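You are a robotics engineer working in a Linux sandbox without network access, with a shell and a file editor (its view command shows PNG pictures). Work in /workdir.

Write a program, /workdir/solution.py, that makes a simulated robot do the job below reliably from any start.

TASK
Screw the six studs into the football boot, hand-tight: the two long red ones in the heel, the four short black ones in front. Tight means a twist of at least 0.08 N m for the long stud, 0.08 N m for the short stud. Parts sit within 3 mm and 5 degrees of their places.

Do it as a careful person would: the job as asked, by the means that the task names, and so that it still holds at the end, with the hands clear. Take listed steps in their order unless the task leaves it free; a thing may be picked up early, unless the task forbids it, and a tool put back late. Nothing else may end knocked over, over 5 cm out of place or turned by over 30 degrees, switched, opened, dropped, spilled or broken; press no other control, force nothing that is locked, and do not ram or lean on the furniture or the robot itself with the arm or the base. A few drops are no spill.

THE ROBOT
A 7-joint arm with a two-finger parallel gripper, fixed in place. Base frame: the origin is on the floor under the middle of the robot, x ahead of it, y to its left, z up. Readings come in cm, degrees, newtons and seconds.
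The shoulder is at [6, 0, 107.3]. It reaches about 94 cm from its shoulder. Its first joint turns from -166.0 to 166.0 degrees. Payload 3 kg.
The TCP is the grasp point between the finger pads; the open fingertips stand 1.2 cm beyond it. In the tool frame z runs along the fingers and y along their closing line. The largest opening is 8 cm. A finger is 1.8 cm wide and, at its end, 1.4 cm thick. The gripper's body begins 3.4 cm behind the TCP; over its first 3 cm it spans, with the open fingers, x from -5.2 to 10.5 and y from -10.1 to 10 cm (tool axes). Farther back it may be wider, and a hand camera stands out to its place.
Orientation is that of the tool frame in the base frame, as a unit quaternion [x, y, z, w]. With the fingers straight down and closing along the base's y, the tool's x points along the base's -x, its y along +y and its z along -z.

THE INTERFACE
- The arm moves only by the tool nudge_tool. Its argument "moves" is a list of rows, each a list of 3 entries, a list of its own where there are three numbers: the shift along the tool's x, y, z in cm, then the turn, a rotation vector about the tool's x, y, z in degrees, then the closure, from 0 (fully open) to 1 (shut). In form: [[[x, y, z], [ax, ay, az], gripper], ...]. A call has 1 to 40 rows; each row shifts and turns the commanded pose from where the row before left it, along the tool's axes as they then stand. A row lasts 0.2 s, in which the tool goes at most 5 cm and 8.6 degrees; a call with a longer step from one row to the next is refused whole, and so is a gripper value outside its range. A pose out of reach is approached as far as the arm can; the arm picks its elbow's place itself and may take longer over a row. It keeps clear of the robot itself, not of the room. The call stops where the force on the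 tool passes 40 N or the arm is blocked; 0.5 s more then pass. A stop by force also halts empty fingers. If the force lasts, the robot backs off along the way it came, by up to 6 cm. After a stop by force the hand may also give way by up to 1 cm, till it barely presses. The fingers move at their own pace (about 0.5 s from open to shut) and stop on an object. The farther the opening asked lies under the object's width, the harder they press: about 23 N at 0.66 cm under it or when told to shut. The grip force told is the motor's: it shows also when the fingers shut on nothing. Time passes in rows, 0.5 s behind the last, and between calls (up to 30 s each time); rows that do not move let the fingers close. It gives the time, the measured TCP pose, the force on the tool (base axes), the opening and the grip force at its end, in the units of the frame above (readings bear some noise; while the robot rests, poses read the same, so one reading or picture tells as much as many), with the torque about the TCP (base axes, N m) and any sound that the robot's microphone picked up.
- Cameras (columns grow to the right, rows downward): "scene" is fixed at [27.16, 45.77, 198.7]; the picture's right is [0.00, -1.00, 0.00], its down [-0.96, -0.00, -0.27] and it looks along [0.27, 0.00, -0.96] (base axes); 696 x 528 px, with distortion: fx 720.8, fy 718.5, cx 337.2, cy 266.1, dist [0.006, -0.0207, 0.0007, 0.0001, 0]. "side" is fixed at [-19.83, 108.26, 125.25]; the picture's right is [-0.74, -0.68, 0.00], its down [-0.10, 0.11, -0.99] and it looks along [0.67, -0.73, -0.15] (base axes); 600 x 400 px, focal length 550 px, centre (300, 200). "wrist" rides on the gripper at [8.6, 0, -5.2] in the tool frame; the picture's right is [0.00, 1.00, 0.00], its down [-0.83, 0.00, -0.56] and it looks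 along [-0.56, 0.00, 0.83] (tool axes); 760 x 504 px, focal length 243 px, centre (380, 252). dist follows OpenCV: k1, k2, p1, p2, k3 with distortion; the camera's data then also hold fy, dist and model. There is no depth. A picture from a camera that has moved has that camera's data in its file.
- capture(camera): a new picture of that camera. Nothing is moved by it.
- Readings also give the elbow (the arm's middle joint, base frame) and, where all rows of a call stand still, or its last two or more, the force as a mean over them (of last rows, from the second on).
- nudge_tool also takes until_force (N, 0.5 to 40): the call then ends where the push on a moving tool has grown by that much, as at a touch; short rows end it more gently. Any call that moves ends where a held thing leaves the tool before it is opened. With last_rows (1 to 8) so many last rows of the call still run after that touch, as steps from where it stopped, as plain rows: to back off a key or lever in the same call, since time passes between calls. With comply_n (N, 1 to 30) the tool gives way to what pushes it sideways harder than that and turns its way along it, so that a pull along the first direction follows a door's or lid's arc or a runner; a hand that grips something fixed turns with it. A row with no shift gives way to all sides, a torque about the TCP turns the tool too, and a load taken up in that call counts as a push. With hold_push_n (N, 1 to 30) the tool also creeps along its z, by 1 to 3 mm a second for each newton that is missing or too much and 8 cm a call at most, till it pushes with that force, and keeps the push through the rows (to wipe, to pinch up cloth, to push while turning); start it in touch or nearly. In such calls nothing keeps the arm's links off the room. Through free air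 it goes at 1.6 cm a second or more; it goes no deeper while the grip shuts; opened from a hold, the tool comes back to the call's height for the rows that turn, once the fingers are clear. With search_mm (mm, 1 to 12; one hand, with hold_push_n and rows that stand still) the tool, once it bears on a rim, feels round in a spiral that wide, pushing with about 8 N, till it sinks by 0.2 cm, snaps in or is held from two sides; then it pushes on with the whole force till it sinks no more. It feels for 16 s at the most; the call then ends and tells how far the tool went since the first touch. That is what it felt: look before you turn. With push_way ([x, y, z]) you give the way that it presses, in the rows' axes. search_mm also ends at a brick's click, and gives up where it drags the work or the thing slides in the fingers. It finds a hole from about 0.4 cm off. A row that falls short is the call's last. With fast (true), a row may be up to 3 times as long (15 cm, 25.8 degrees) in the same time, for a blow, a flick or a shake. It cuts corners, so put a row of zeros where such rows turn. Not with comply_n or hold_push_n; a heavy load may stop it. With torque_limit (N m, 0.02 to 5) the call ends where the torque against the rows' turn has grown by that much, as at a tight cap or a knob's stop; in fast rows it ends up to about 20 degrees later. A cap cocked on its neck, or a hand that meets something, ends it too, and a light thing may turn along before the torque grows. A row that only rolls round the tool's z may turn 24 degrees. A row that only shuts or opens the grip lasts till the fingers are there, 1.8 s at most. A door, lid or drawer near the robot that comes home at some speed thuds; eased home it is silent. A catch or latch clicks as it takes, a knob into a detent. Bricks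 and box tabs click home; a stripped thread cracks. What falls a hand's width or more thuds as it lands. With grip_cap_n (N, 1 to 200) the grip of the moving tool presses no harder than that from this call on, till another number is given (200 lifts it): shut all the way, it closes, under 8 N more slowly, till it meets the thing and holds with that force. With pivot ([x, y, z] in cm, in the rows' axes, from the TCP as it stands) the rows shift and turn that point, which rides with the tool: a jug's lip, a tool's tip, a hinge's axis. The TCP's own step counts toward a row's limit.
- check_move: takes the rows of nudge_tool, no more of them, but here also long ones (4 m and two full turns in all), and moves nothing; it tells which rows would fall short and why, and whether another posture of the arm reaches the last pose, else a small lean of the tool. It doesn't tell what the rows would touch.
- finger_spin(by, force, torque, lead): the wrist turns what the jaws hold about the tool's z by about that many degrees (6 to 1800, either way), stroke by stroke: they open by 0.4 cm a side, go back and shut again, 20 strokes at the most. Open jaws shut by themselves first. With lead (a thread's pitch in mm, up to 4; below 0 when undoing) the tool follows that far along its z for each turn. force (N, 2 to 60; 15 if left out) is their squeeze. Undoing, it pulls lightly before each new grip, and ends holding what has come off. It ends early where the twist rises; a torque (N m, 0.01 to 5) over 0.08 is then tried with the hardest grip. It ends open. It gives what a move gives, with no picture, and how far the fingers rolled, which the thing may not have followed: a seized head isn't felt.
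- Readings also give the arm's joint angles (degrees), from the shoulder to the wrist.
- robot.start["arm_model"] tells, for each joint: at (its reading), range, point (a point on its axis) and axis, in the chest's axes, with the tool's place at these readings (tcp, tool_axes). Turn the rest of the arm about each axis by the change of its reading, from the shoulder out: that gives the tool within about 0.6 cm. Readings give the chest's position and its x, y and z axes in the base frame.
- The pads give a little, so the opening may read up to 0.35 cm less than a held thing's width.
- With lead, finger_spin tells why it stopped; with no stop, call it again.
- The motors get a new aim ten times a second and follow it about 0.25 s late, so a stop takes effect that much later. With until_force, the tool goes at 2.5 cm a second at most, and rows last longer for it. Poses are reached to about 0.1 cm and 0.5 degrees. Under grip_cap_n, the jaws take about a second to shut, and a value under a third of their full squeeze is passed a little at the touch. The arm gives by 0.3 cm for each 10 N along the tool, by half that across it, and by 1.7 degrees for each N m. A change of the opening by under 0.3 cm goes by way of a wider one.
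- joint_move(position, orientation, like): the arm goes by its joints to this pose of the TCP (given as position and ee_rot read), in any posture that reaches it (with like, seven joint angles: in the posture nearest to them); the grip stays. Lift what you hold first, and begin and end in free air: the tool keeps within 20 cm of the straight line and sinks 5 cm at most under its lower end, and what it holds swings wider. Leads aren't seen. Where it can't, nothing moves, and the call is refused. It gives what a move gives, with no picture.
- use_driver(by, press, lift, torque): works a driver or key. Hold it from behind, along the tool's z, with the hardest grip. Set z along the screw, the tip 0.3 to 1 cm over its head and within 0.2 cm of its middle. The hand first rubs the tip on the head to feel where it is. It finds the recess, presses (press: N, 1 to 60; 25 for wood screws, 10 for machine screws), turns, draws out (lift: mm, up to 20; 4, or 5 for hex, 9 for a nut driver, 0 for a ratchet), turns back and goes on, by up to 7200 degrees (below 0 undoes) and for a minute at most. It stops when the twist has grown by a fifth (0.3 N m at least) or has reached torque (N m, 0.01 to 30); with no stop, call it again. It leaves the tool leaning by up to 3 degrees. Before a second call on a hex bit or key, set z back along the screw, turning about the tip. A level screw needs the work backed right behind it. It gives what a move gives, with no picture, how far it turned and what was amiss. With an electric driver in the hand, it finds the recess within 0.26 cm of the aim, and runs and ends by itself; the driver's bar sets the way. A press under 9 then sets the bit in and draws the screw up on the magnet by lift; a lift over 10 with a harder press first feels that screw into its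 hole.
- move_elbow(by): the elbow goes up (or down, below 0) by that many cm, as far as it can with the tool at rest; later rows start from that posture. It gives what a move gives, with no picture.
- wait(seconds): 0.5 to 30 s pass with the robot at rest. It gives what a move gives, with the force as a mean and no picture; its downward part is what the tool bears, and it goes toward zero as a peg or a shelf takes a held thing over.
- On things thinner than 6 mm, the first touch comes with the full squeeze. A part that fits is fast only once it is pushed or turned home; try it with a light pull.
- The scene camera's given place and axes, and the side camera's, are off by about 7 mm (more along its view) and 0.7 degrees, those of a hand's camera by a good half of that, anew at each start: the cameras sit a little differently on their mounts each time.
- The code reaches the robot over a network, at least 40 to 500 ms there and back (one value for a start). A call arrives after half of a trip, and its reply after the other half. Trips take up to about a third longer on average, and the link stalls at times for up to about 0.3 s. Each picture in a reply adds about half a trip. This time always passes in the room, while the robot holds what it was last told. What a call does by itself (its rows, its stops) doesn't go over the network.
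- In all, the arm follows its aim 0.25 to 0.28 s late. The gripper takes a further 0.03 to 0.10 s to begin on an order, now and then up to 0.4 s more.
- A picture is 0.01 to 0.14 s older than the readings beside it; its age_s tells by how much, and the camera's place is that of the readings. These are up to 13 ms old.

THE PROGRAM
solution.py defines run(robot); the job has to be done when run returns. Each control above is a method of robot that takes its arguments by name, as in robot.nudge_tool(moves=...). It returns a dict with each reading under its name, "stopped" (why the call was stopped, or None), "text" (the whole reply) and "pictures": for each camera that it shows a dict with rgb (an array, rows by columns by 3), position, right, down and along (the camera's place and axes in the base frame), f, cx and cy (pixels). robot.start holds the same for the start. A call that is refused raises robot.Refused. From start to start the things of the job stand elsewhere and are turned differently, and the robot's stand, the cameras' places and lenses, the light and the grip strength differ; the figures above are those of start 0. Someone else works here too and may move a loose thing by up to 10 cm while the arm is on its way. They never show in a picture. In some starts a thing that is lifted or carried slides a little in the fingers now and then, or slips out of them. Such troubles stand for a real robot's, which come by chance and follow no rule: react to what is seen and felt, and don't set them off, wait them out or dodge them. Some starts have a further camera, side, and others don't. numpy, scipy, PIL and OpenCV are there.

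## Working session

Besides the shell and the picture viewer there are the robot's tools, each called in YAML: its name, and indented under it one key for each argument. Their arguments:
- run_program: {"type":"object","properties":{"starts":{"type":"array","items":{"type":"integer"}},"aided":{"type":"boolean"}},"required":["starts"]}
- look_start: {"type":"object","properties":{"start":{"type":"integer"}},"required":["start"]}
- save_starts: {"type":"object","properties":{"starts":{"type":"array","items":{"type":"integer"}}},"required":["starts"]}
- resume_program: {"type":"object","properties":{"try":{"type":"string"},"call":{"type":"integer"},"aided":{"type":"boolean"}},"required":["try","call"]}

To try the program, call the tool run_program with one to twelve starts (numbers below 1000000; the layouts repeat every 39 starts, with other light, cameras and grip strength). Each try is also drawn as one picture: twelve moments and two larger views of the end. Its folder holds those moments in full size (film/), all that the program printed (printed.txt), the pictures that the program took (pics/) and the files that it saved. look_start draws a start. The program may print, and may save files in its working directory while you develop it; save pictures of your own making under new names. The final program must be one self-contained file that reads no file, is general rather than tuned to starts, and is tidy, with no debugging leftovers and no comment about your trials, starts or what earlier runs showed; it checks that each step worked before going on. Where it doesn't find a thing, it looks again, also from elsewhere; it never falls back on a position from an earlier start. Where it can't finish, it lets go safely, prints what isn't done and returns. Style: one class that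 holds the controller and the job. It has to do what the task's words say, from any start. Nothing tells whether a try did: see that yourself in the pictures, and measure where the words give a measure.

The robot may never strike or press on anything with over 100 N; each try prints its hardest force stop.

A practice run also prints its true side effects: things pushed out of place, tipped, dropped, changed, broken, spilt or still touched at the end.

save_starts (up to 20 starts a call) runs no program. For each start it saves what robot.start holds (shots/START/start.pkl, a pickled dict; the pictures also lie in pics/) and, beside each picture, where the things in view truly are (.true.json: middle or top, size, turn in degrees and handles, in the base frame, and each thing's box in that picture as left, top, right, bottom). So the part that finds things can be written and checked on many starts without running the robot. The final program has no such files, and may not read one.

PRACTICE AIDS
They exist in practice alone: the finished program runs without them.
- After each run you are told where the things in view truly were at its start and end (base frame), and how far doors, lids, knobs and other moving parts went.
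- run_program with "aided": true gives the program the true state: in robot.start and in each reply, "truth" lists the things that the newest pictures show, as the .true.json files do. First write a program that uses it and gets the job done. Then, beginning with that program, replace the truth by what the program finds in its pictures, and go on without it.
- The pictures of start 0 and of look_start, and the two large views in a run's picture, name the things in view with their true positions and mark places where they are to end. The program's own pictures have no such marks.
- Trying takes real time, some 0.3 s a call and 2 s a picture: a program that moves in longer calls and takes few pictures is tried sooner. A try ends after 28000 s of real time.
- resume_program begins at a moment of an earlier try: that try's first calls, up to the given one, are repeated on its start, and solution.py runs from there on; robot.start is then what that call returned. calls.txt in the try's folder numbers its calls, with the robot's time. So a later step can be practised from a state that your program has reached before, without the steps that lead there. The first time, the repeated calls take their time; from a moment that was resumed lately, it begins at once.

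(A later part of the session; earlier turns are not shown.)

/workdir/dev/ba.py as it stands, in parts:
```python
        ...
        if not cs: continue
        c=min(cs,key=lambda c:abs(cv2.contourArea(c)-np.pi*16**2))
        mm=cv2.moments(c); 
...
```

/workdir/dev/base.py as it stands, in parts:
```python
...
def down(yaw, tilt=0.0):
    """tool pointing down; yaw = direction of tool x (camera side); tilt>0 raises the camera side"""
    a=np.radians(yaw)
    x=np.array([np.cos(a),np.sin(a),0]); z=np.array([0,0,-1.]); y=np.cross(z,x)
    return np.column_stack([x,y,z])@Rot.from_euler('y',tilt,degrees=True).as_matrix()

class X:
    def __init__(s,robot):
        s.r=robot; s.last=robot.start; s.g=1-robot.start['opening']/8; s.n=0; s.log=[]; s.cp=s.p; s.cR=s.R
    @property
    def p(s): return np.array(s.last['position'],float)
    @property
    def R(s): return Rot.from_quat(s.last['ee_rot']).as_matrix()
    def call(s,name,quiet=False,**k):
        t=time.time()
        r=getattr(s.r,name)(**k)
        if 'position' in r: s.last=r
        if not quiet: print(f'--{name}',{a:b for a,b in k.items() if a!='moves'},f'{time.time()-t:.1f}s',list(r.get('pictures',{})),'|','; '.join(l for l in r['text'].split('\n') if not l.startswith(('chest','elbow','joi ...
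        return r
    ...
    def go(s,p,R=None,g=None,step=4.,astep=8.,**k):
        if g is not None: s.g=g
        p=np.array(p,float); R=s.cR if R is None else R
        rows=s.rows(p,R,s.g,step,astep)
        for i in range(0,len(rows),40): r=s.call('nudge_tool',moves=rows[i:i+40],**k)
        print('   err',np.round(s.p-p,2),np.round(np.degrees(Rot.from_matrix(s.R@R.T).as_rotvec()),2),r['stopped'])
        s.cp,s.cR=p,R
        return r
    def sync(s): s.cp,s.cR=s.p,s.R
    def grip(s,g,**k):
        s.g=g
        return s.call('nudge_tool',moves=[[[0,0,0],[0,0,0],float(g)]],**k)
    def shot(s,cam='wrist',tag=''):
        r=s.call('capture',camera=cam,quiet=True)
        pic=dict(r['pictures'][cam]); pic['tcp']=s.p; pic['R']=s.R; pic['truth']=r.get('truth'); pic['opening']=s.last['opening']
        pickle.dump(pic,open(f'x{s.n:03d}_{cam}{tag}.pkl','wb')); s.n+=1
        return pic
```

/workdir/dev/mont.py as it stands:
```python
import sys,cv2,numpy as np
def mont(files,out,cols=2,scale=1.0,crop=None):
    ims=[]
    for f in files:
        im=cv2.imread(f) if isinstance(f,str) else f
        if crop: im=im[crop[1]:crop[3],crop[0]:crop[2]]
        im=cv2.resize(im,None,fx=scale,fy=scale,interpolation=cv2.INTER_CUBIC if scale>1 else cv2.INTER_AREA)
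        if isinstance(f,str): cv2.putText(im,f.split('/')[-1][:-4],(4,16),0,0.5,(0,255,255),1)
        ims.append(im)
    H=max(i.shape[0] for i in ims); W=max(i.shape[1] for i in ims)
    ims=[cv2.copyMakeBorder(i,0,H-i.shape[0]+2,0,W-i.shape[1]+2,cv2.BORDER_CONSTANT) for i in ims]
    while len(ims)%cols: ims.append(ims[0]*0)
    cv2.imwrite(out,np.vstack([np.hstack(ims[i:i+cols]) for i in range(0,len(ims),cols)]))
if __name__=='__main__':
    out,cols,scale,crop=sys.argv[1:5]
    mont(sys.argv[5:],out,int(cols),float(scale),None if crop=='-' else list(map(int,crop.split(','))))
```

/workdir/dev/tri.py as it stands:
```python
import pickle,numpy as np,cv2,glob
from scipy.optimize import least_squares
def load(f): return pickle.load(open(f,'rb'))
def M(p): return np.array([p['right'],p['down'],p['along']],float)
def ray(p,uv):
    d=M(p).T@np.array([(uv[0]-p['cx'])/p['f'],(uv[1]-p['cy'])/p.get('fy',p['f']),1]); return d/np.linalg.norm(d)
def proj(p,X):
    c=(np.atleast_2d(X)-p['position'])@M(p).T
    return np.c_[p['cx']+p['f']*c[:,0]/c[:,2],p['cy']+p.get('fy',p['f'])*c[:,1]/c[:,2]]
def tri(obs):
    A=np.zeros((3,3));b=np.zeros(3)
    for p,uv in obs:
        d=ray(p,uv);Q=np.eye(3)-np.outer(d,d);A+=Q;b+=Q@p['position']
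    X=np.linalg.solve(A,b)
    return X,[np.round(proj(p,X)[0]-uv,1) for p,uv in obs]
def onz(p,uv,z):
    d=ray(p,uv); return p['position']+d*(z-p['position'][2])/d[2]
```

View /workdir/tmp/a.png

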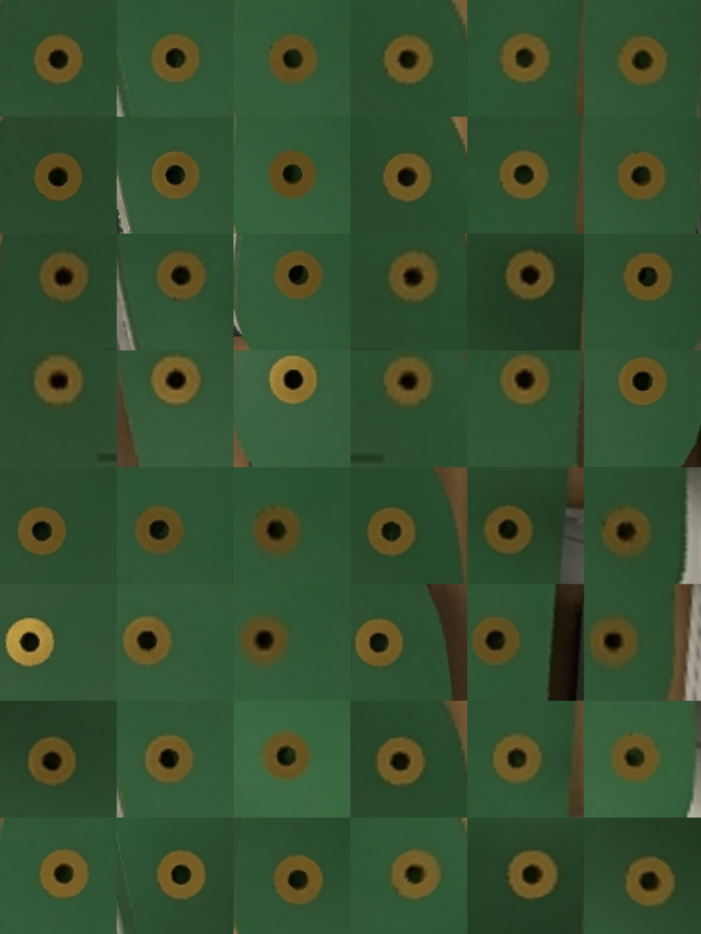

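```bash
cd /workdir/dev; sed -i 's/c=min(cs,key=lambda c:abs(cv2.contourArea(c)-np.pi\*16\*\*2))/c=min([c for c in cs if cv2.contourArea(c)>300],key=lambda c:np.linalg.norm(c.mean((0,1))-36))/' ba.py; python3 ba.py
```

```text
48 0.7564984922762917
all [-0.457 -0.138 -0.595] [ 0.039  0.03  -0.251] [ 0. -0. -0.] rms 0.13771086928033813
[[ 62.51   26.203 100.752]
 [ 62.603  31.973 100.741]
 [ 63.187  44.34  100.743]
 [ 67.876  26.202 100.76 ]
 [ 68.39   31.965 100.744]
 [ 67.728  44.34  100.733]]
[0.0184 0.0157 0.0162 0.0007 0.0009 0.001  0.     0.     0.     0.01
 0.0128 0.0202]
all+f [-0.457 -0.137 -0.588] [ 0.08  -0.106 -0.222] [-4.000e-04 -6.072e-01 -1.549e-01] rms 0.12842068329563652
[[ 62.5    26.201 100.752]
 [ 62.599  31.976 100.739]
 [ 63.198  44.341 100.737]
 [ 67.873  26.195 100.755]
 [ 68.39   31.966 100.74 ]
 [ 67.735  44.335 100.731]]
[0.0186 0.0162 0.0385 0.0022 0.0014 0.001  0.0033 0.2627 0.4997 0.0128
 0.0238 0.0277]
all+half [-0.457 -0.137 -0.593] [ 0.068 -0.106 -0.222] [-0.     -0.6077 -0.1114] rms 0.12842385887258265
[[ 62.5    26.203 100.754]
 [ 62.6    31.977 100.741]
 [ 63.199  44.338 100.739]
 [ 67.872  26.198 100.757]
 [ 68.389  31.967 100.743]
 [ 67.734  44.332 100.734]]
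[0.0185 0.0161 0.0175 0.0014 0.0014 0.001  0.     0.2628 0.3674 0.0109
 0.0131 0.0206]
yaw only [-0.455 -0.395 -0.191] [ 0.058 -0.001 -0.144] [ 0. -0. -0.] rms 0.136815975213753
[[ 62.504  26.224 100.288]
 [ 62.605  31.984 100.276]
 [ 63.212  44.338 100.288]
 [ 67.863  26.212 100.295]
 [ 68.384  31.968 100.283]
 [ 67.745  44.328 100.275]]
[0.026  0.2243 0.331  0.0008 0.0012 0.0029 0.     0.     0.     0.0243
 0.0183 0.4004]
```

```bash
cd /workdir; cat > dev/e3.py <<'EOF'
def run(robot):
    x=X(robot)
    H=np.array([[63.199,44.338],[67.734,44.332],[62.6,31.977],[68.389,31.967],[62.5,26.203],[67.872,26.198]]); Z=100.745
    x.go([35,45,115],down(180))
    for s,h,kw in [([55.3,50.1],H[0],dict(by=1800,lead=1.0,torque=0.12)),([54.8,45.1],H[2],dict(by=1800,lead=1.0,force=25))]:
        R=down(174)
        x.go([*s,108],R,g=0.58)
        x.go([*s,96],R); x.shot()
        x.go([*s,93.15],R,step=1); x.shot()
        x.grip(1,grip_cap_n=20); x.shot()
        x.go([*s,108],R); x.shot()
        x.go([*h,108],down(180)); 
        x.go([*h,Z+2.7],down(180)); x.shot()
        x.go([*h,Z+1.0],step=0.1,until_force=4); x.shot(); x.call('wait',seconds=.5)
        r=x.call('finger_spin',**kw); x.shot()
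        r=x.call('finger_spin',**kw); x.shot()
        x.sync(); x.g=1-x.last['opening']/8
        x.go(x.cp+[0,0,6]); x.go(x.cp,down(180)); print(x.shot()['truth'][:4]); x.shot('side')
EOF
cat dev/base.py dev/e3.py > solution.py
```

```text
(no output)
```

run_program:
  starts: [0]
  aided: true

```text
start 0: the program ran to its end; ended at 303 s after 47 calls; force stops 0; side effects: none; picture: runs/005_start0/film.png
truly, at the start (base frame, cm): long stud middle [55.3, 50.1, 92.3], turned -96.0 degrees; long stud middle [53.1, 19.9, 91.2], turned -24.0 degrees; short stud middle [55.9, 55.0, 92.0], turned -96.0 degrees; short stud middle [54.8, 45.1, 92.0], turned -96.0 degrees; short stud middle [54.3, 40.1, 92.0], turned -96.0 degrees; short stud middle [53.7, 35.2, 92.0], turned -96.0 degrees
truly, at the end (base frame, cm): long stud middle [63.1, 44.3, 101.5], turned -104.0 degrees; long stud middle [53.1, 19.9, 91.2], turned -24.0 degrees; short stud middle [55.9, 55.1, 92.0], turned -96.0 degrees; short stud middle [62.5, 31.9, 101.2], turned -91.0 degrees; short stud middle [54.3, 40.1, 92.0], turned -96.0 degrees; short stud middle [53.7, 35.2, 92.0], turned -96.0 degrees; stud block middle [54.5, 42.6, 90.8], turned -96.0 degrees; leaflet middle [81.7, 55.1, 103.3], turned -86.0 degrees; soap dispenser pump middle [96.6, 21.8, 105.8], slid to -0.0 (shut 0.0, open 1.3); soap dispenser middle [97.1, 21.0, 96.8], turned -60.0 degrees
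truly, parts that move: soap dispenser pump slides from 0 (shut) to 13 (open) mm: -0 at the start, -0 to -0 on the way, -0 at the end; right shoe cupboard door turns from 0 (shut) to 108 (open) degrees: 0 at the start, 0 to 0 on the way, 0 at the end
e now lies on the row's line, as far along as the tool got
   err [-0.02 -0.03  1.2 ] [-0.11 -0.11  0.  ] stopped in row 7: the force on the tool changed by as much as was asked; the commanded pose now lies on the row's line, as far along as the tool got
--wait {'seconds': 0.5} 1.5s [] | clock: 164.6; position: [62.58, 31.95, 102.95]; ee_rot: [0.0, 1.0, -0.001, 0.001]; ft_force: [0.2, -0.2, -0.3]; mean force: [0.22, -0.2, 0.21]; moment: [0.01, 0.01, -0.02]; opening: 1.77; grip_force: 18.6; joint angles: [25.4, 19.6, 4.6, 98.3, -1.9, 62.1, 30.7]
--finger_spin {'by': 1800, 'lead': 1.0, 'force': 25} 68.4s [] | clock: 232.3; position: [62.52, 31.95, 102.72]; ee_rot: [0.58, 0.814, -0.001, -0.007]; ft_force: [-0.3, 0.1, 0.2]; mean force: [0.24, -0.09, 0.18]; moment: [-0.04, 0.0, -0.01]; opening: 2.86; grip_force: 0.1; joint angles: [29.6, 19.8, -0.3, 98.2, 0.9, 62.3, 99.8]; fingers rolled: 1150.0; strokes: 7
--finger_spin {'by': 1800, 'lead': 1.0, 'force': 25} 63.4s [] | clock: 295.6; position: [62.57, 31.92, 102.59]; ee_rot: [0.946, -0.326, -0.005, -0.002]; ft_force: [0.4, -0.1, -0.4]; mean force: [0.0, 0.21, -0.04]; moment: [0.02, 0.01, 0.01]; opening: 2.88; grip_force: 0.0; joint angles: [5.4, 22.0, 27.3, 98.2, -10.5, 62.7, -106.0]; fingers rolled: 747.0; strokes: 7; stopped: it turns too hard, or the strokes slip, at about 0.33 N m
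--nudge_tool {} 1.1s [] | clock: 297.2; position: [62.54, 31.92, 108.68]; ee_rot: [0.946, -0.326, -0.005, -0.002]; ft_force: [0.2, -0.3, -1.0]; moment: [-0.01, 0.05, -0.02]; opening: 2.88; grip_force: 0.0; joint angles: [5.2, 19.3, 28.1, 92.8, -8.9, 70.5, -107.0]
   err [-0.03  0.    0.09] [0. 0. 0.] None
--nudge_tool {} 2.8s [] | clock: 301.7; position: [62.49, 31.93, 108.59]; ee_rot: [0.001, 1.0, -0.002, 0.0]; ft_force: [-0.4, 0.7, 0.4]; moment: [0.02, -0.01, 0.02]; opening: 2.88; grip_force: 0.1; joint angles: [19.4, 17.6, 11.6, 93.1, -3.9, 69.8, 32.0]
   err [-0.08  0.01  0.  ] [-0.23  0.   -0.11] None
[{'name': 'long stud', 'centre': [63.1, 44.3, 101.5], 'size': [2.0, 2.0, 2.4], 'yaw': -104.0, 'tilt': 0, 'foot_top_z': [100.3, 102.7]}, {'name': 'long stud', 'centre': [53.1, 19.9, 91.2], 'size': [2.0, 2.0, 2.4], 'yaw': -24.0, 'tilt': 0, 'foot_top_z': [90.0, 92.5]}, {'name': 'short stud', 'centre': [55.9, 55.1, 92.0], 'size': [2.0, 2.0, 2.0], 'yaw': -96.0, 'tilt': 0, 'foot_top_z': [91.0, 93.0]}, {'name': 'short stud', 'centre': [62.5, 31.9, 101.2], 'size': [2.0, 2.0, 2.0], 'yaw': -91.0, 'tilt': 0, 'foot_top_z': [100.3, 102.2]}]
```

```bash
cd /workdir; sed 's/joint angles/J/; s/ft_force[^;]*; //' runs/005_start0/printed.txt | grep -v "^   err" | cut -c1-420 | sed -n '5,22p'; P=runs/005_start0/pics; python3 dev/mont.py tmp/a.png 5 2.4 305,240,455,380 $(ls $P/*_wrist.png | tail -n +2)
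```

```text
--nudge_tool {'grip_cap_n': 20} 1.1s [] | clock: 11.1; position: [55.34, 50.17, 93.09]; ee_rot: [0.051, 0.999, -0.001, -0.001]; mean force: [-0.17, -0.03, 0.06]; moment: [-0.03, 0.01, -0.01]; opening: 1.8; grip_force: 18.3; J: [46.8, 35.5, -1.6, 88.1, 1.1, 56.5, 50.7]
--nudge_tool {} 2.1s [] | clock: 13.1; position: [55.42, 50.21, 108.3]; ee_rot: [0.051, 0.999, -0.001, -0.001]; moment: [0.04, 0.0, 0.02]; opening: 1.8; grip_force: 18.0; J: [46.4, 28.8, -1.3, 76.2, 0.6, 75.1, 51.0]
--nudge_tool {} 2.0s [] | clock: 14.9; position: [63.3, 44.46, 107.96]; ee_rot: [0.002, 1.0, -0.001, -0.002]; moment: [0.01, 0.02, 0.0]; opening: 1.73; grip_force: 16.5; J: [39.2, 34.1, -2.0, 68.3, 1.1, 77.9, 37.5]
--nudge_tool {} 1.5s [] | clock: 16.3; position: [63.29, 44.5, 103.42]; ee_rot: [0.003, 1.0, -0.002, 0.0]; moment: [0.02, 0.05, 0.03]; opening: 1.73; grip_force: 17.1; J: [39.2, 34.6, -1.9, 74.0, 1.0, 71.5, 37.6]
--nudge_tool {'until_force': 4} 3.3s [] | clock: 18.9; position: [63.22, 44.32, 102.84]; ee_rot: [0.003, 1.0, -0.002, -0.002]; moment: [-0.03, 0.02, 0.04]; opening: 1.73; grip_force: 23.0; J: [39.1, 34.6, -1.9, 74.9, 1.0, 70.8, 37.5]; stopped in row 7: the force on the tool changed by as much as was asked; the commanded pose now lies on the row's line, as far along as the tool got
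--wait {'seconds': 0.5} 2.0s [] | clock: 20.6; position: [63.22, 44.32, 102.84]; ee_rot: [0.003, 1.0, -0.002, -0.002]; mean force: [-1.46, 0.07, -3.72]; moment: [-0.02, -0.01, 0.03]; opening: 1.71; grip_force: 23.3; J: [39.1, 34.6, -1.9, 75.0, 1.0, 70.7, 37.5]
--finger_spin {'by': 1800, 'lead': 1.0, 'torque': 0.12} 77.0s [] | clock: 88.8; position: [63.1, 44.28, 102.57]; ee_rot: [0.578, 0.816, -0.001, 0.003]; mean force: [-0.21, -0.22, 0.08]; moment: [-0.01, 0.04, 0.03]; opening: 2.83; grip_force: 0.0; J: [41.9, 34.3, -5.5, 76.0, 2.9, 69.8, 107.0]; fingers rolled: 1150.0; strokes: 7
--finger_spin {'by': 1800, 'lead': 1.0, 'torque': 0.12} 62.7s [] | clock: 143.3; position: [63.1, 44.3, 102.31]; ee_rot: [-0.618, 0.786, -0.002, 0.007]; mean force: [-0.08, -0.09, -0.05]; moment: [0.05, -0.01, 0.02]; opening: 2.62; grip_force: 0.1; J: [24.8, 34.9, 17.9, 77.2, -11.1, 68.8, -32.9]; fingers rolled: 610.0; strokes: 6; stopped: the twist at the wrist rose to the torque asked for
--nudge_tool {} 1.0s [] | clock: 145.0; position: [63.12, 44.43, 108.1]; ee_rot: [-0.618, 0.786, -0.001, 0.007]; moment: [-0.03, 0.0, 0.01]; opening: 2.62; grip_force: 0.1; J: [25.4, 33.8, 18.2, 70.4, -10.5, 76.6, -33.4]
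--nudge_tool {} 1.8s [] | clock: 147.8; position: [63.03, 44.35, 108.2]; ee_rot: [0.002, 1.0, -0.001, 0.002]; moment: [-0.01, -0.04, 0.02]; opening: 2.62; grip_force: 0.1; J: [33.1, 33.2, 6.9, 69.6, -4.1, 77.4, 40.1]
[{'name': 'long stud', 'centre': [63.1, 44.3, 101.5], 'size': [2.0, 2.0, 2.4], 'yaw': -104.0, 'tilt': 0, 'foot_top_z': [100.3, 102.7]}, {'name': 'long stud', 'centre': [53.1, 19.9, 91.2], 'size': [2.0, 2.0, 2.4], 'yaw': -24.0, 'tilt': 0, 'foot_top_z': [90.0, 92.5]}, {'name': 'short stud', 'centre': [55.9, 55.1, 92.0], 'size': [2.0, 2.0, 2.0], 'yaw': -96.0, 'tilt': 0, 'foot_top_z': [91.0, 93.0]}, {'name': 'short stud'
--nudge_tool {} 1.1s [] | clock: 150.0; position: [54.98, 45.01, 108.04]; ee_rot: [0.052, 0.999, -0.001, 0.003]; moment: [0.02, 0.01, 0.06]; opening: 3.38; grip_force: 0.0; J: [36.1, 20.6, 7.8, 89.4, -3.3, 70.0, 50.5]
--nudge_tool {} 1.1s [] | clock: 151.4; position: [54.78, 45.14, 96.1]; ee_rot: [0.051, 0.999, -0.001, 0.002]; moment: [0.0, 0.0, 0.03]; opening: 3.38; grip_force: 0.1; J: [36.2, 26.6, 7.5, 98.4, -4.4, 55.2, 51.3]
--nudge_tool {} 1.0s [] | clock: 153.2; position: [54.81, 45.17, 93.19]; ee_rot: [0.051, 0.999, -0.002, 0.002]; moment: [-0.03, -0.02, 0.02]; opening: 3.38; grip_force: 0.0; J: [36.4, 28.8, 7.3, 99.4, -4.8, 52.1, 51.6]
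--nudge_tool {'grip_cap_n': 20} 1.1s [] | clock: 155.0; position: [54.8, 45.17, 93.2]; ee_rot: [0.051, 0.999, -0.002, 0.002]; mean force: [0.0, -0.07, 0.11]; moment: [0.0, 0.0, 0.01]; opening: 1.77; grip_force: 18.5; J: [36.4, 28.8, 7.3, 99.4, -4.8, 52.1, 51.6]
--nudge_tool {} 1.8s [] | clock: 157.0; position: [54.9, 45.08, 108.05]; ee_rot: [0.051, 0.999, -0.002, 0.001]; moment: [-0.01, 0.04, 0.03]; opening: 1.77; grip_force: 18.3; J: [35.8, 20.7, 8.2, 89.3, -3.3, 70.3, 50.5]
--nudge_tool {} 1.6s [] | clock: 159.0; position: [62.54, 32.15, 108.22]; ee_rot: [0.004, 1.0, 0.0, 0.0]; moment: [-0.06, -0.05, 0.02]; opening: 1.77; grip_force: 18.2; J: [25.6, 17.7, 4.6, 93.3, -1.5, 69.0, 31.0]
--nudge_tool {} 1.1s [] | clock: 160.2; position: [62.68, 32.05, 103.54]; ee_rot: [0.0, 1.0, 0.0, 0.001]; moment: [0.01, -0.03, 0.01]; opening: 1.77; grip_force: 18.4; J: [25.4, 19.6, 4.6, 97.5, -1.9, 62.9, 30.7]
```

View /workdir/tmp/a.png

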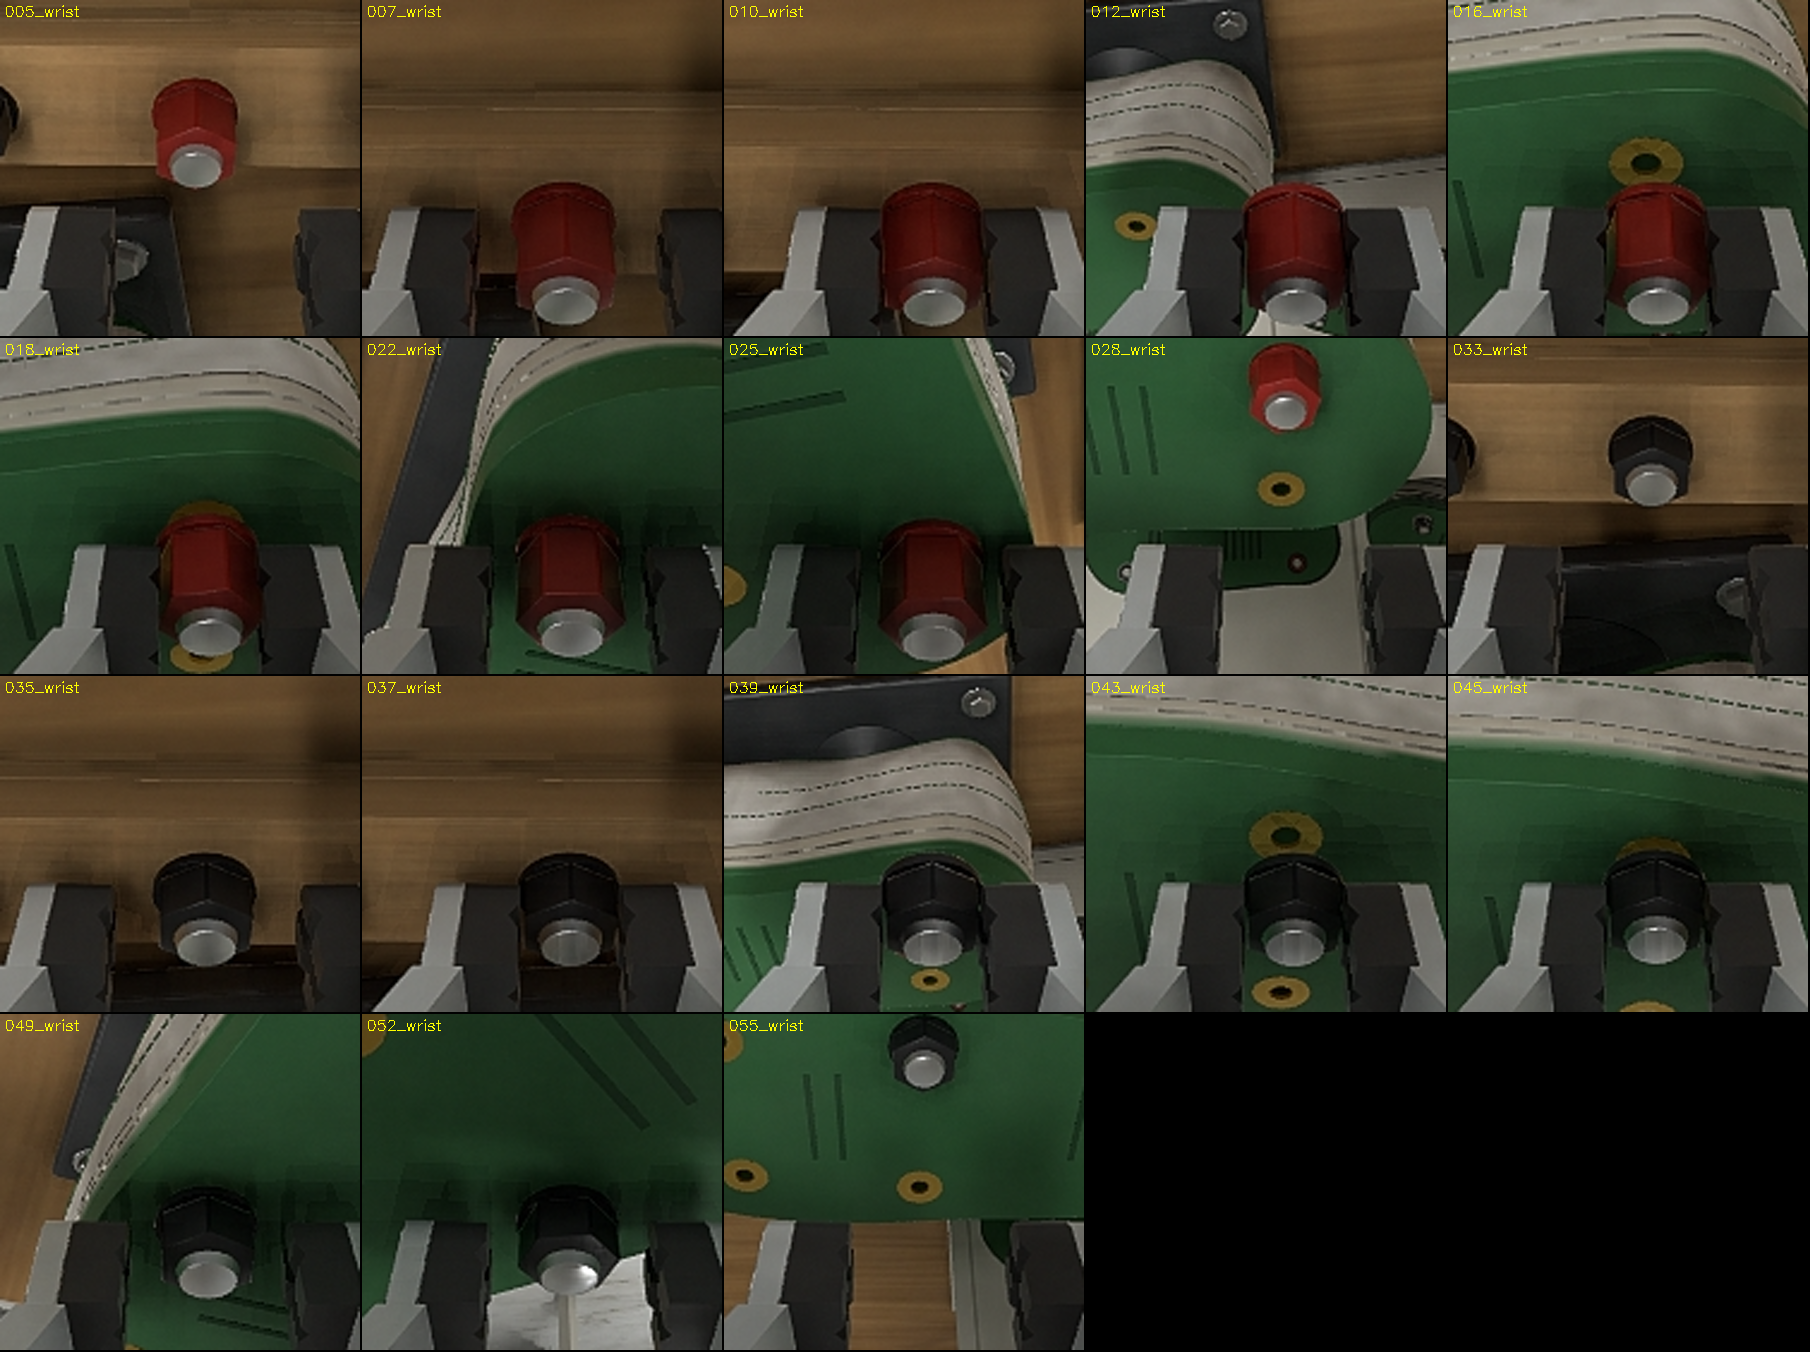

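```bash
cd /workdir; cat >> dev/base.py <<'EOF'
    def near(s,p,name='stud'):
        t=[x for x in s.last.get('truth',[]) if x['name'] in('long stud','short stud')]
        return min(t,key=lambda x:np.linalg.norm(np.array(x['centre'])-p)) if t else None
    def st(s,tag=''):
        r=s.last; t=s.near(s.p)
        print(tag,'t',r['clock'],'p',r['position'],'F',r.get('mean force',r['ft_force']),'M',r['moment'],'open',r['opening'],r['grip_force'],'j7',r['joint angles'][6],'|',t and (t['centre'],t['yaw'],t['tilt']),r['stopped'] and r['stopped'][:90],r.get('sound',''),flush=True)
EOF
sed -i "s/if not quiet: print/if not quiet and s.verbose: print/; s/        print('   err'/        if s.verbose: print('   err'/; s/^class X:/class X:\n    verbose=False/" dev/base.py
cat > dev/e4.py <<'EOF'
def run(robot):
    x=X(robot)
    H=np.array([[63.199,44.338],[67.734,44.332],[62.6,31.977],[68.389,31.967],[62.5,26.203],[67.872,26.198]]); Z=100.745
    x.go([35,45,115],down(180))
    Z0=[0,0,0]
    for s,h,dyaw,u in [([54.8,45.1],H[2],30,[1,0]),([54.3,40.1],H[4],15,[0,1])]:
        R=down(174+dyaw)
        x.go([*s,108],R,g=0.58)
        x.go([*s,93.15],R,step=2); x.st('at')
        x.grip(1,grip_cap_n=20); x.shot(); x.st('gripped')
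        x.go([*s,108],R); x.st('lifted')
        x.go([*h,108],down(180)); x.st('carried')
        for o in (0.45,0.35,0.27,0.2,0.14,0.08,0):
            q=h+o*np.array(u)
            x.go([*q,Z+2.7],down(180)); x.st(f'above {o}')
            x.go([*q,Z+1.0],step=0.1,until_force=4); x.st('touch'); x.sync()
            x.call('nudge_tool',moves=[[Z0,Z0,1]]*3); x.st('still')
            x.call('nudge_tool',moves=[[[0,0,-.15],Z0,1]]+[[Z0,Z0,1]]*3); x.st('pull'); x.sync()
            if x.last['mean force'][2]<-1.5: break
        x.shot()
        x.call('nudge_tool',moves=[[[0,0,.2],Z0,1]]+[[Z0,Z0,1]]*3); x.st('push')
        print(x.last['text'])
        for k in range(9):
            j=x.last['joint angles'][6]
            n=int((110-j)/24)
            x.call('nudge_tool',moves=[[Z0,[0,0,24],1]]*n,torque_limit=0.15); x.st(f'stroke {k} {n*24}')
            if x.last['stopped']: print(x.last['text']); x.call('nudge_tool',moves=[[Z0,Z0,1]]*3); x.st('still'); break
            x.call('nudge_tool',moves=[[Z0,Z0,.64]]+[[Z0,[0,0,-24],.64]]*10+[[[0,0,.066],Z0,.64],[Z0,Z0,1]]); x.st('back')
        x.grip(.6); x.sync()
        x.go(x.cp+[0,0,6]); x.go(x.cp,down(180)); x.shot(); x.st('end')
EOF
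cat dev/base.py dev/e4.py > solution.py
```

```text
(no output)
```

run_program:
  starts: [0]
  aided: true

```text
start 0: the program ran to its end; ended at 241 s after 109 calls; force stops 0; side effects: none; picture: runs/006_start0/film.png
truly, at the start (base frame, cm): long stud middle [55.3, 50.1, 92.3], turned -96.0 degrees; long stud middle [53.1, 19.9, 91.2], turned -24.0 degrees; short stud middle [55.9, 55.0, 92.0], turned -96.0 degrees; short stud middle [54.8, 45.1, 92.0], turned -96.0 degrees; short stud middle [54.3, 40.1, 92.0], turned -96.0 degrees; short stud middle [53.7, 35.2, 92.0], turned -96.0 degrees
truly, at the end (base frame, cm): long stud middle [55.3, 50.0, 92.3], turned -96.0 degrees; long stud middle [53.1, 19.9, 91.2], turned -24.0 degrees; short stud middle [55.8, 55.0, 92.0], turned -96.0 degrees; short stud middle [62.5, 31.9, 101.2], turned -120.0 degrees; short stud middle [62.4, 26.2, 101.2], turned -121.0 degrees; short stud middle [53.7, 35.1, 92.0], turned -96.0 degrees; stud block middle [54.5, 42.6, 90.8], turned -96.0 degrees; soap dispenser pump middle [96.6, 21.8, 105.8], slid to -0.0 (shut 0.0, open 1.3); leaflet middle [81.7, 55.1, 103.3], turned -86.0 degrees; soap dispenser middle [97.1, 21.0, 96.8], turned -60.0 degrees
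truly, parts that move: right shoe cupboard door turns from 0 (shut) to 108 (open) degrees: 0 at the start, 0 to 0 on the way, 0 at the end; soap dispenser pump slides from 0 (shut) to 13 (open) mm: -0 at the start, -0 to -0 on the way, -0 at the end
 195.3 p [62.39, 26.3, 102.66] F [-5.2, -0.4, -0.9] M [-0.06, 0.0, -0.09] open 1.57 18.6 j7 96.9 | ([62.4, 26.2, 101.5], 169.0, 0) None 
back t 200.1 p [62.55, 26.15, 102.6] F [-0.4, -2.1, 0.2] M [0.0, 0.01, 0.0] open 1.57 18.5 j7 -137.7 | ([62.4, 26.2, 101.5], 168.0, 0) None 
stroke 4 240 t 203.1 p [62.39, 26.28, 102.53] F [-6.0, -1.9, -0.1] M [-0.08, 0.05, 0.0] open 1.57 18.5 j7 96.8 | ([62.4, 26.2, 101.5], -71.0, 0) None 
back t 208.0 p [62.57, 26.16, 102.58] F [-1.7, -5.0, 1.6] M [0.02, -0.06, 0.02] open 1.57 18.1 j7 -137.4 | ([62.4, 26.2, 101.5], -72.0, 0) None 
stroke 5 240 t 210.8 p [62.38, 26.32, 102.54] F [-4.8, 0.4, 0.2] M [0.05, 0.14, 0.03] open 1.57 18.3 j7 97.1 | ([62.4, 26.2, 101.4], 49.0, 0) None 
back t 215.9 p [62.51, 26.17, 102.45] F [-1.1, -4.4, 0.3] M [-0.11, 0.01, 0.03] open 1.57 17.6 j7 -137.3 | ([62.4, 26.2, 101.4], 48.0, 0) None 
stroke 6 240 t 218.7 p [62.39, 26.24, 102.37] F [-6.3, -1.9, -0.1] M [-0.04, 0.11, 0.0] open 1.57 18.5 j7 97.0 | ([62.4, 26.2, 101.3], 169.0, 0) None 
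back t 223.4 p [62.57, 26.16, 102.35] F [-1.9, -4.1, 1.2] M [-0.13, 0.01, 0.04] open 1.57 18.2 j7 -137.7 | ([62.4, 26.2, 101.3], 169.0, 0) None 
stroke 7 240 t 226.2 p [62.38, 26.31, 102.29] F [-4.9, -0.7, 0.6] M [-0.05, -0.07, -0.05] open 1.57 18.4 j7 97.0 | ([62.4, 26.2, 101.3], -71.0, 0) None 
back t 231.0 p [62.49, 26.16, 102.33] F [-2.0, -2.3, 0.2] M [0.01, 0.0, 0.01] open 1.57 18.4 j7 -137.5 | ([62.4, 26.2, 101.3], -71.0, 0) None 
stroke 8 240 t 232.5 p [62.44, 26.14, 102.32] F [-3.0, -0.7, 1.2] M [0.0, 0.11, 0.09] open 1.61 15.6 j7 -85.8 | ([62.4, 26.2, 101.2], -121.0, 0) stopped in row 4: the torque grew by the amount asked; the commanded pose is now the measu 
clock: 232.5
position: [62.44, 26.14, 102.32]
ee_rot: [0.844, -0.536, 0.0, 0.001]
ft_force: [-3.0, -0.7, 1.2]
moment: [0.0, 0.11, 0.09]
opening: 1.61
grip_force: 15.6
joint angles: [6.0, 16.2, 20.6, 105.6, -6.6, 59.5, -85.8]
elbow: [21.8, 4.64, 135.72]
joints allow a turn about the tool's z of: [210.0, -150.0]
chest position: [-0.02, 0.01, 107.28]
chest axes: [[1.0, 0.0, 0.0001], [0.0, 1.0, 0.0], [-0.0001, 0.0, 1.0]]
stopped in row 4: the torque grew by the amount asked; the commanded pose is now the measured one
still t 233.9 p [62.44, 26.14, 102.32] F [-0.13, 0.08, 0.23] M [0.0, 0.03, 0.25] open 1.58 17.1 j7 -85.8 | ([62.4, 26.2, 101.2], -121.0, 0) None 
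end t 240.0 p [62.49, 26.26, 108.34] F [0.1, 0.0, 0.6] M [0.04, -0.02, 0.02] open 3.21 0.1 j7 27.1 | ([62.4, 26.2, 101.2], -121.0, 0) None
```

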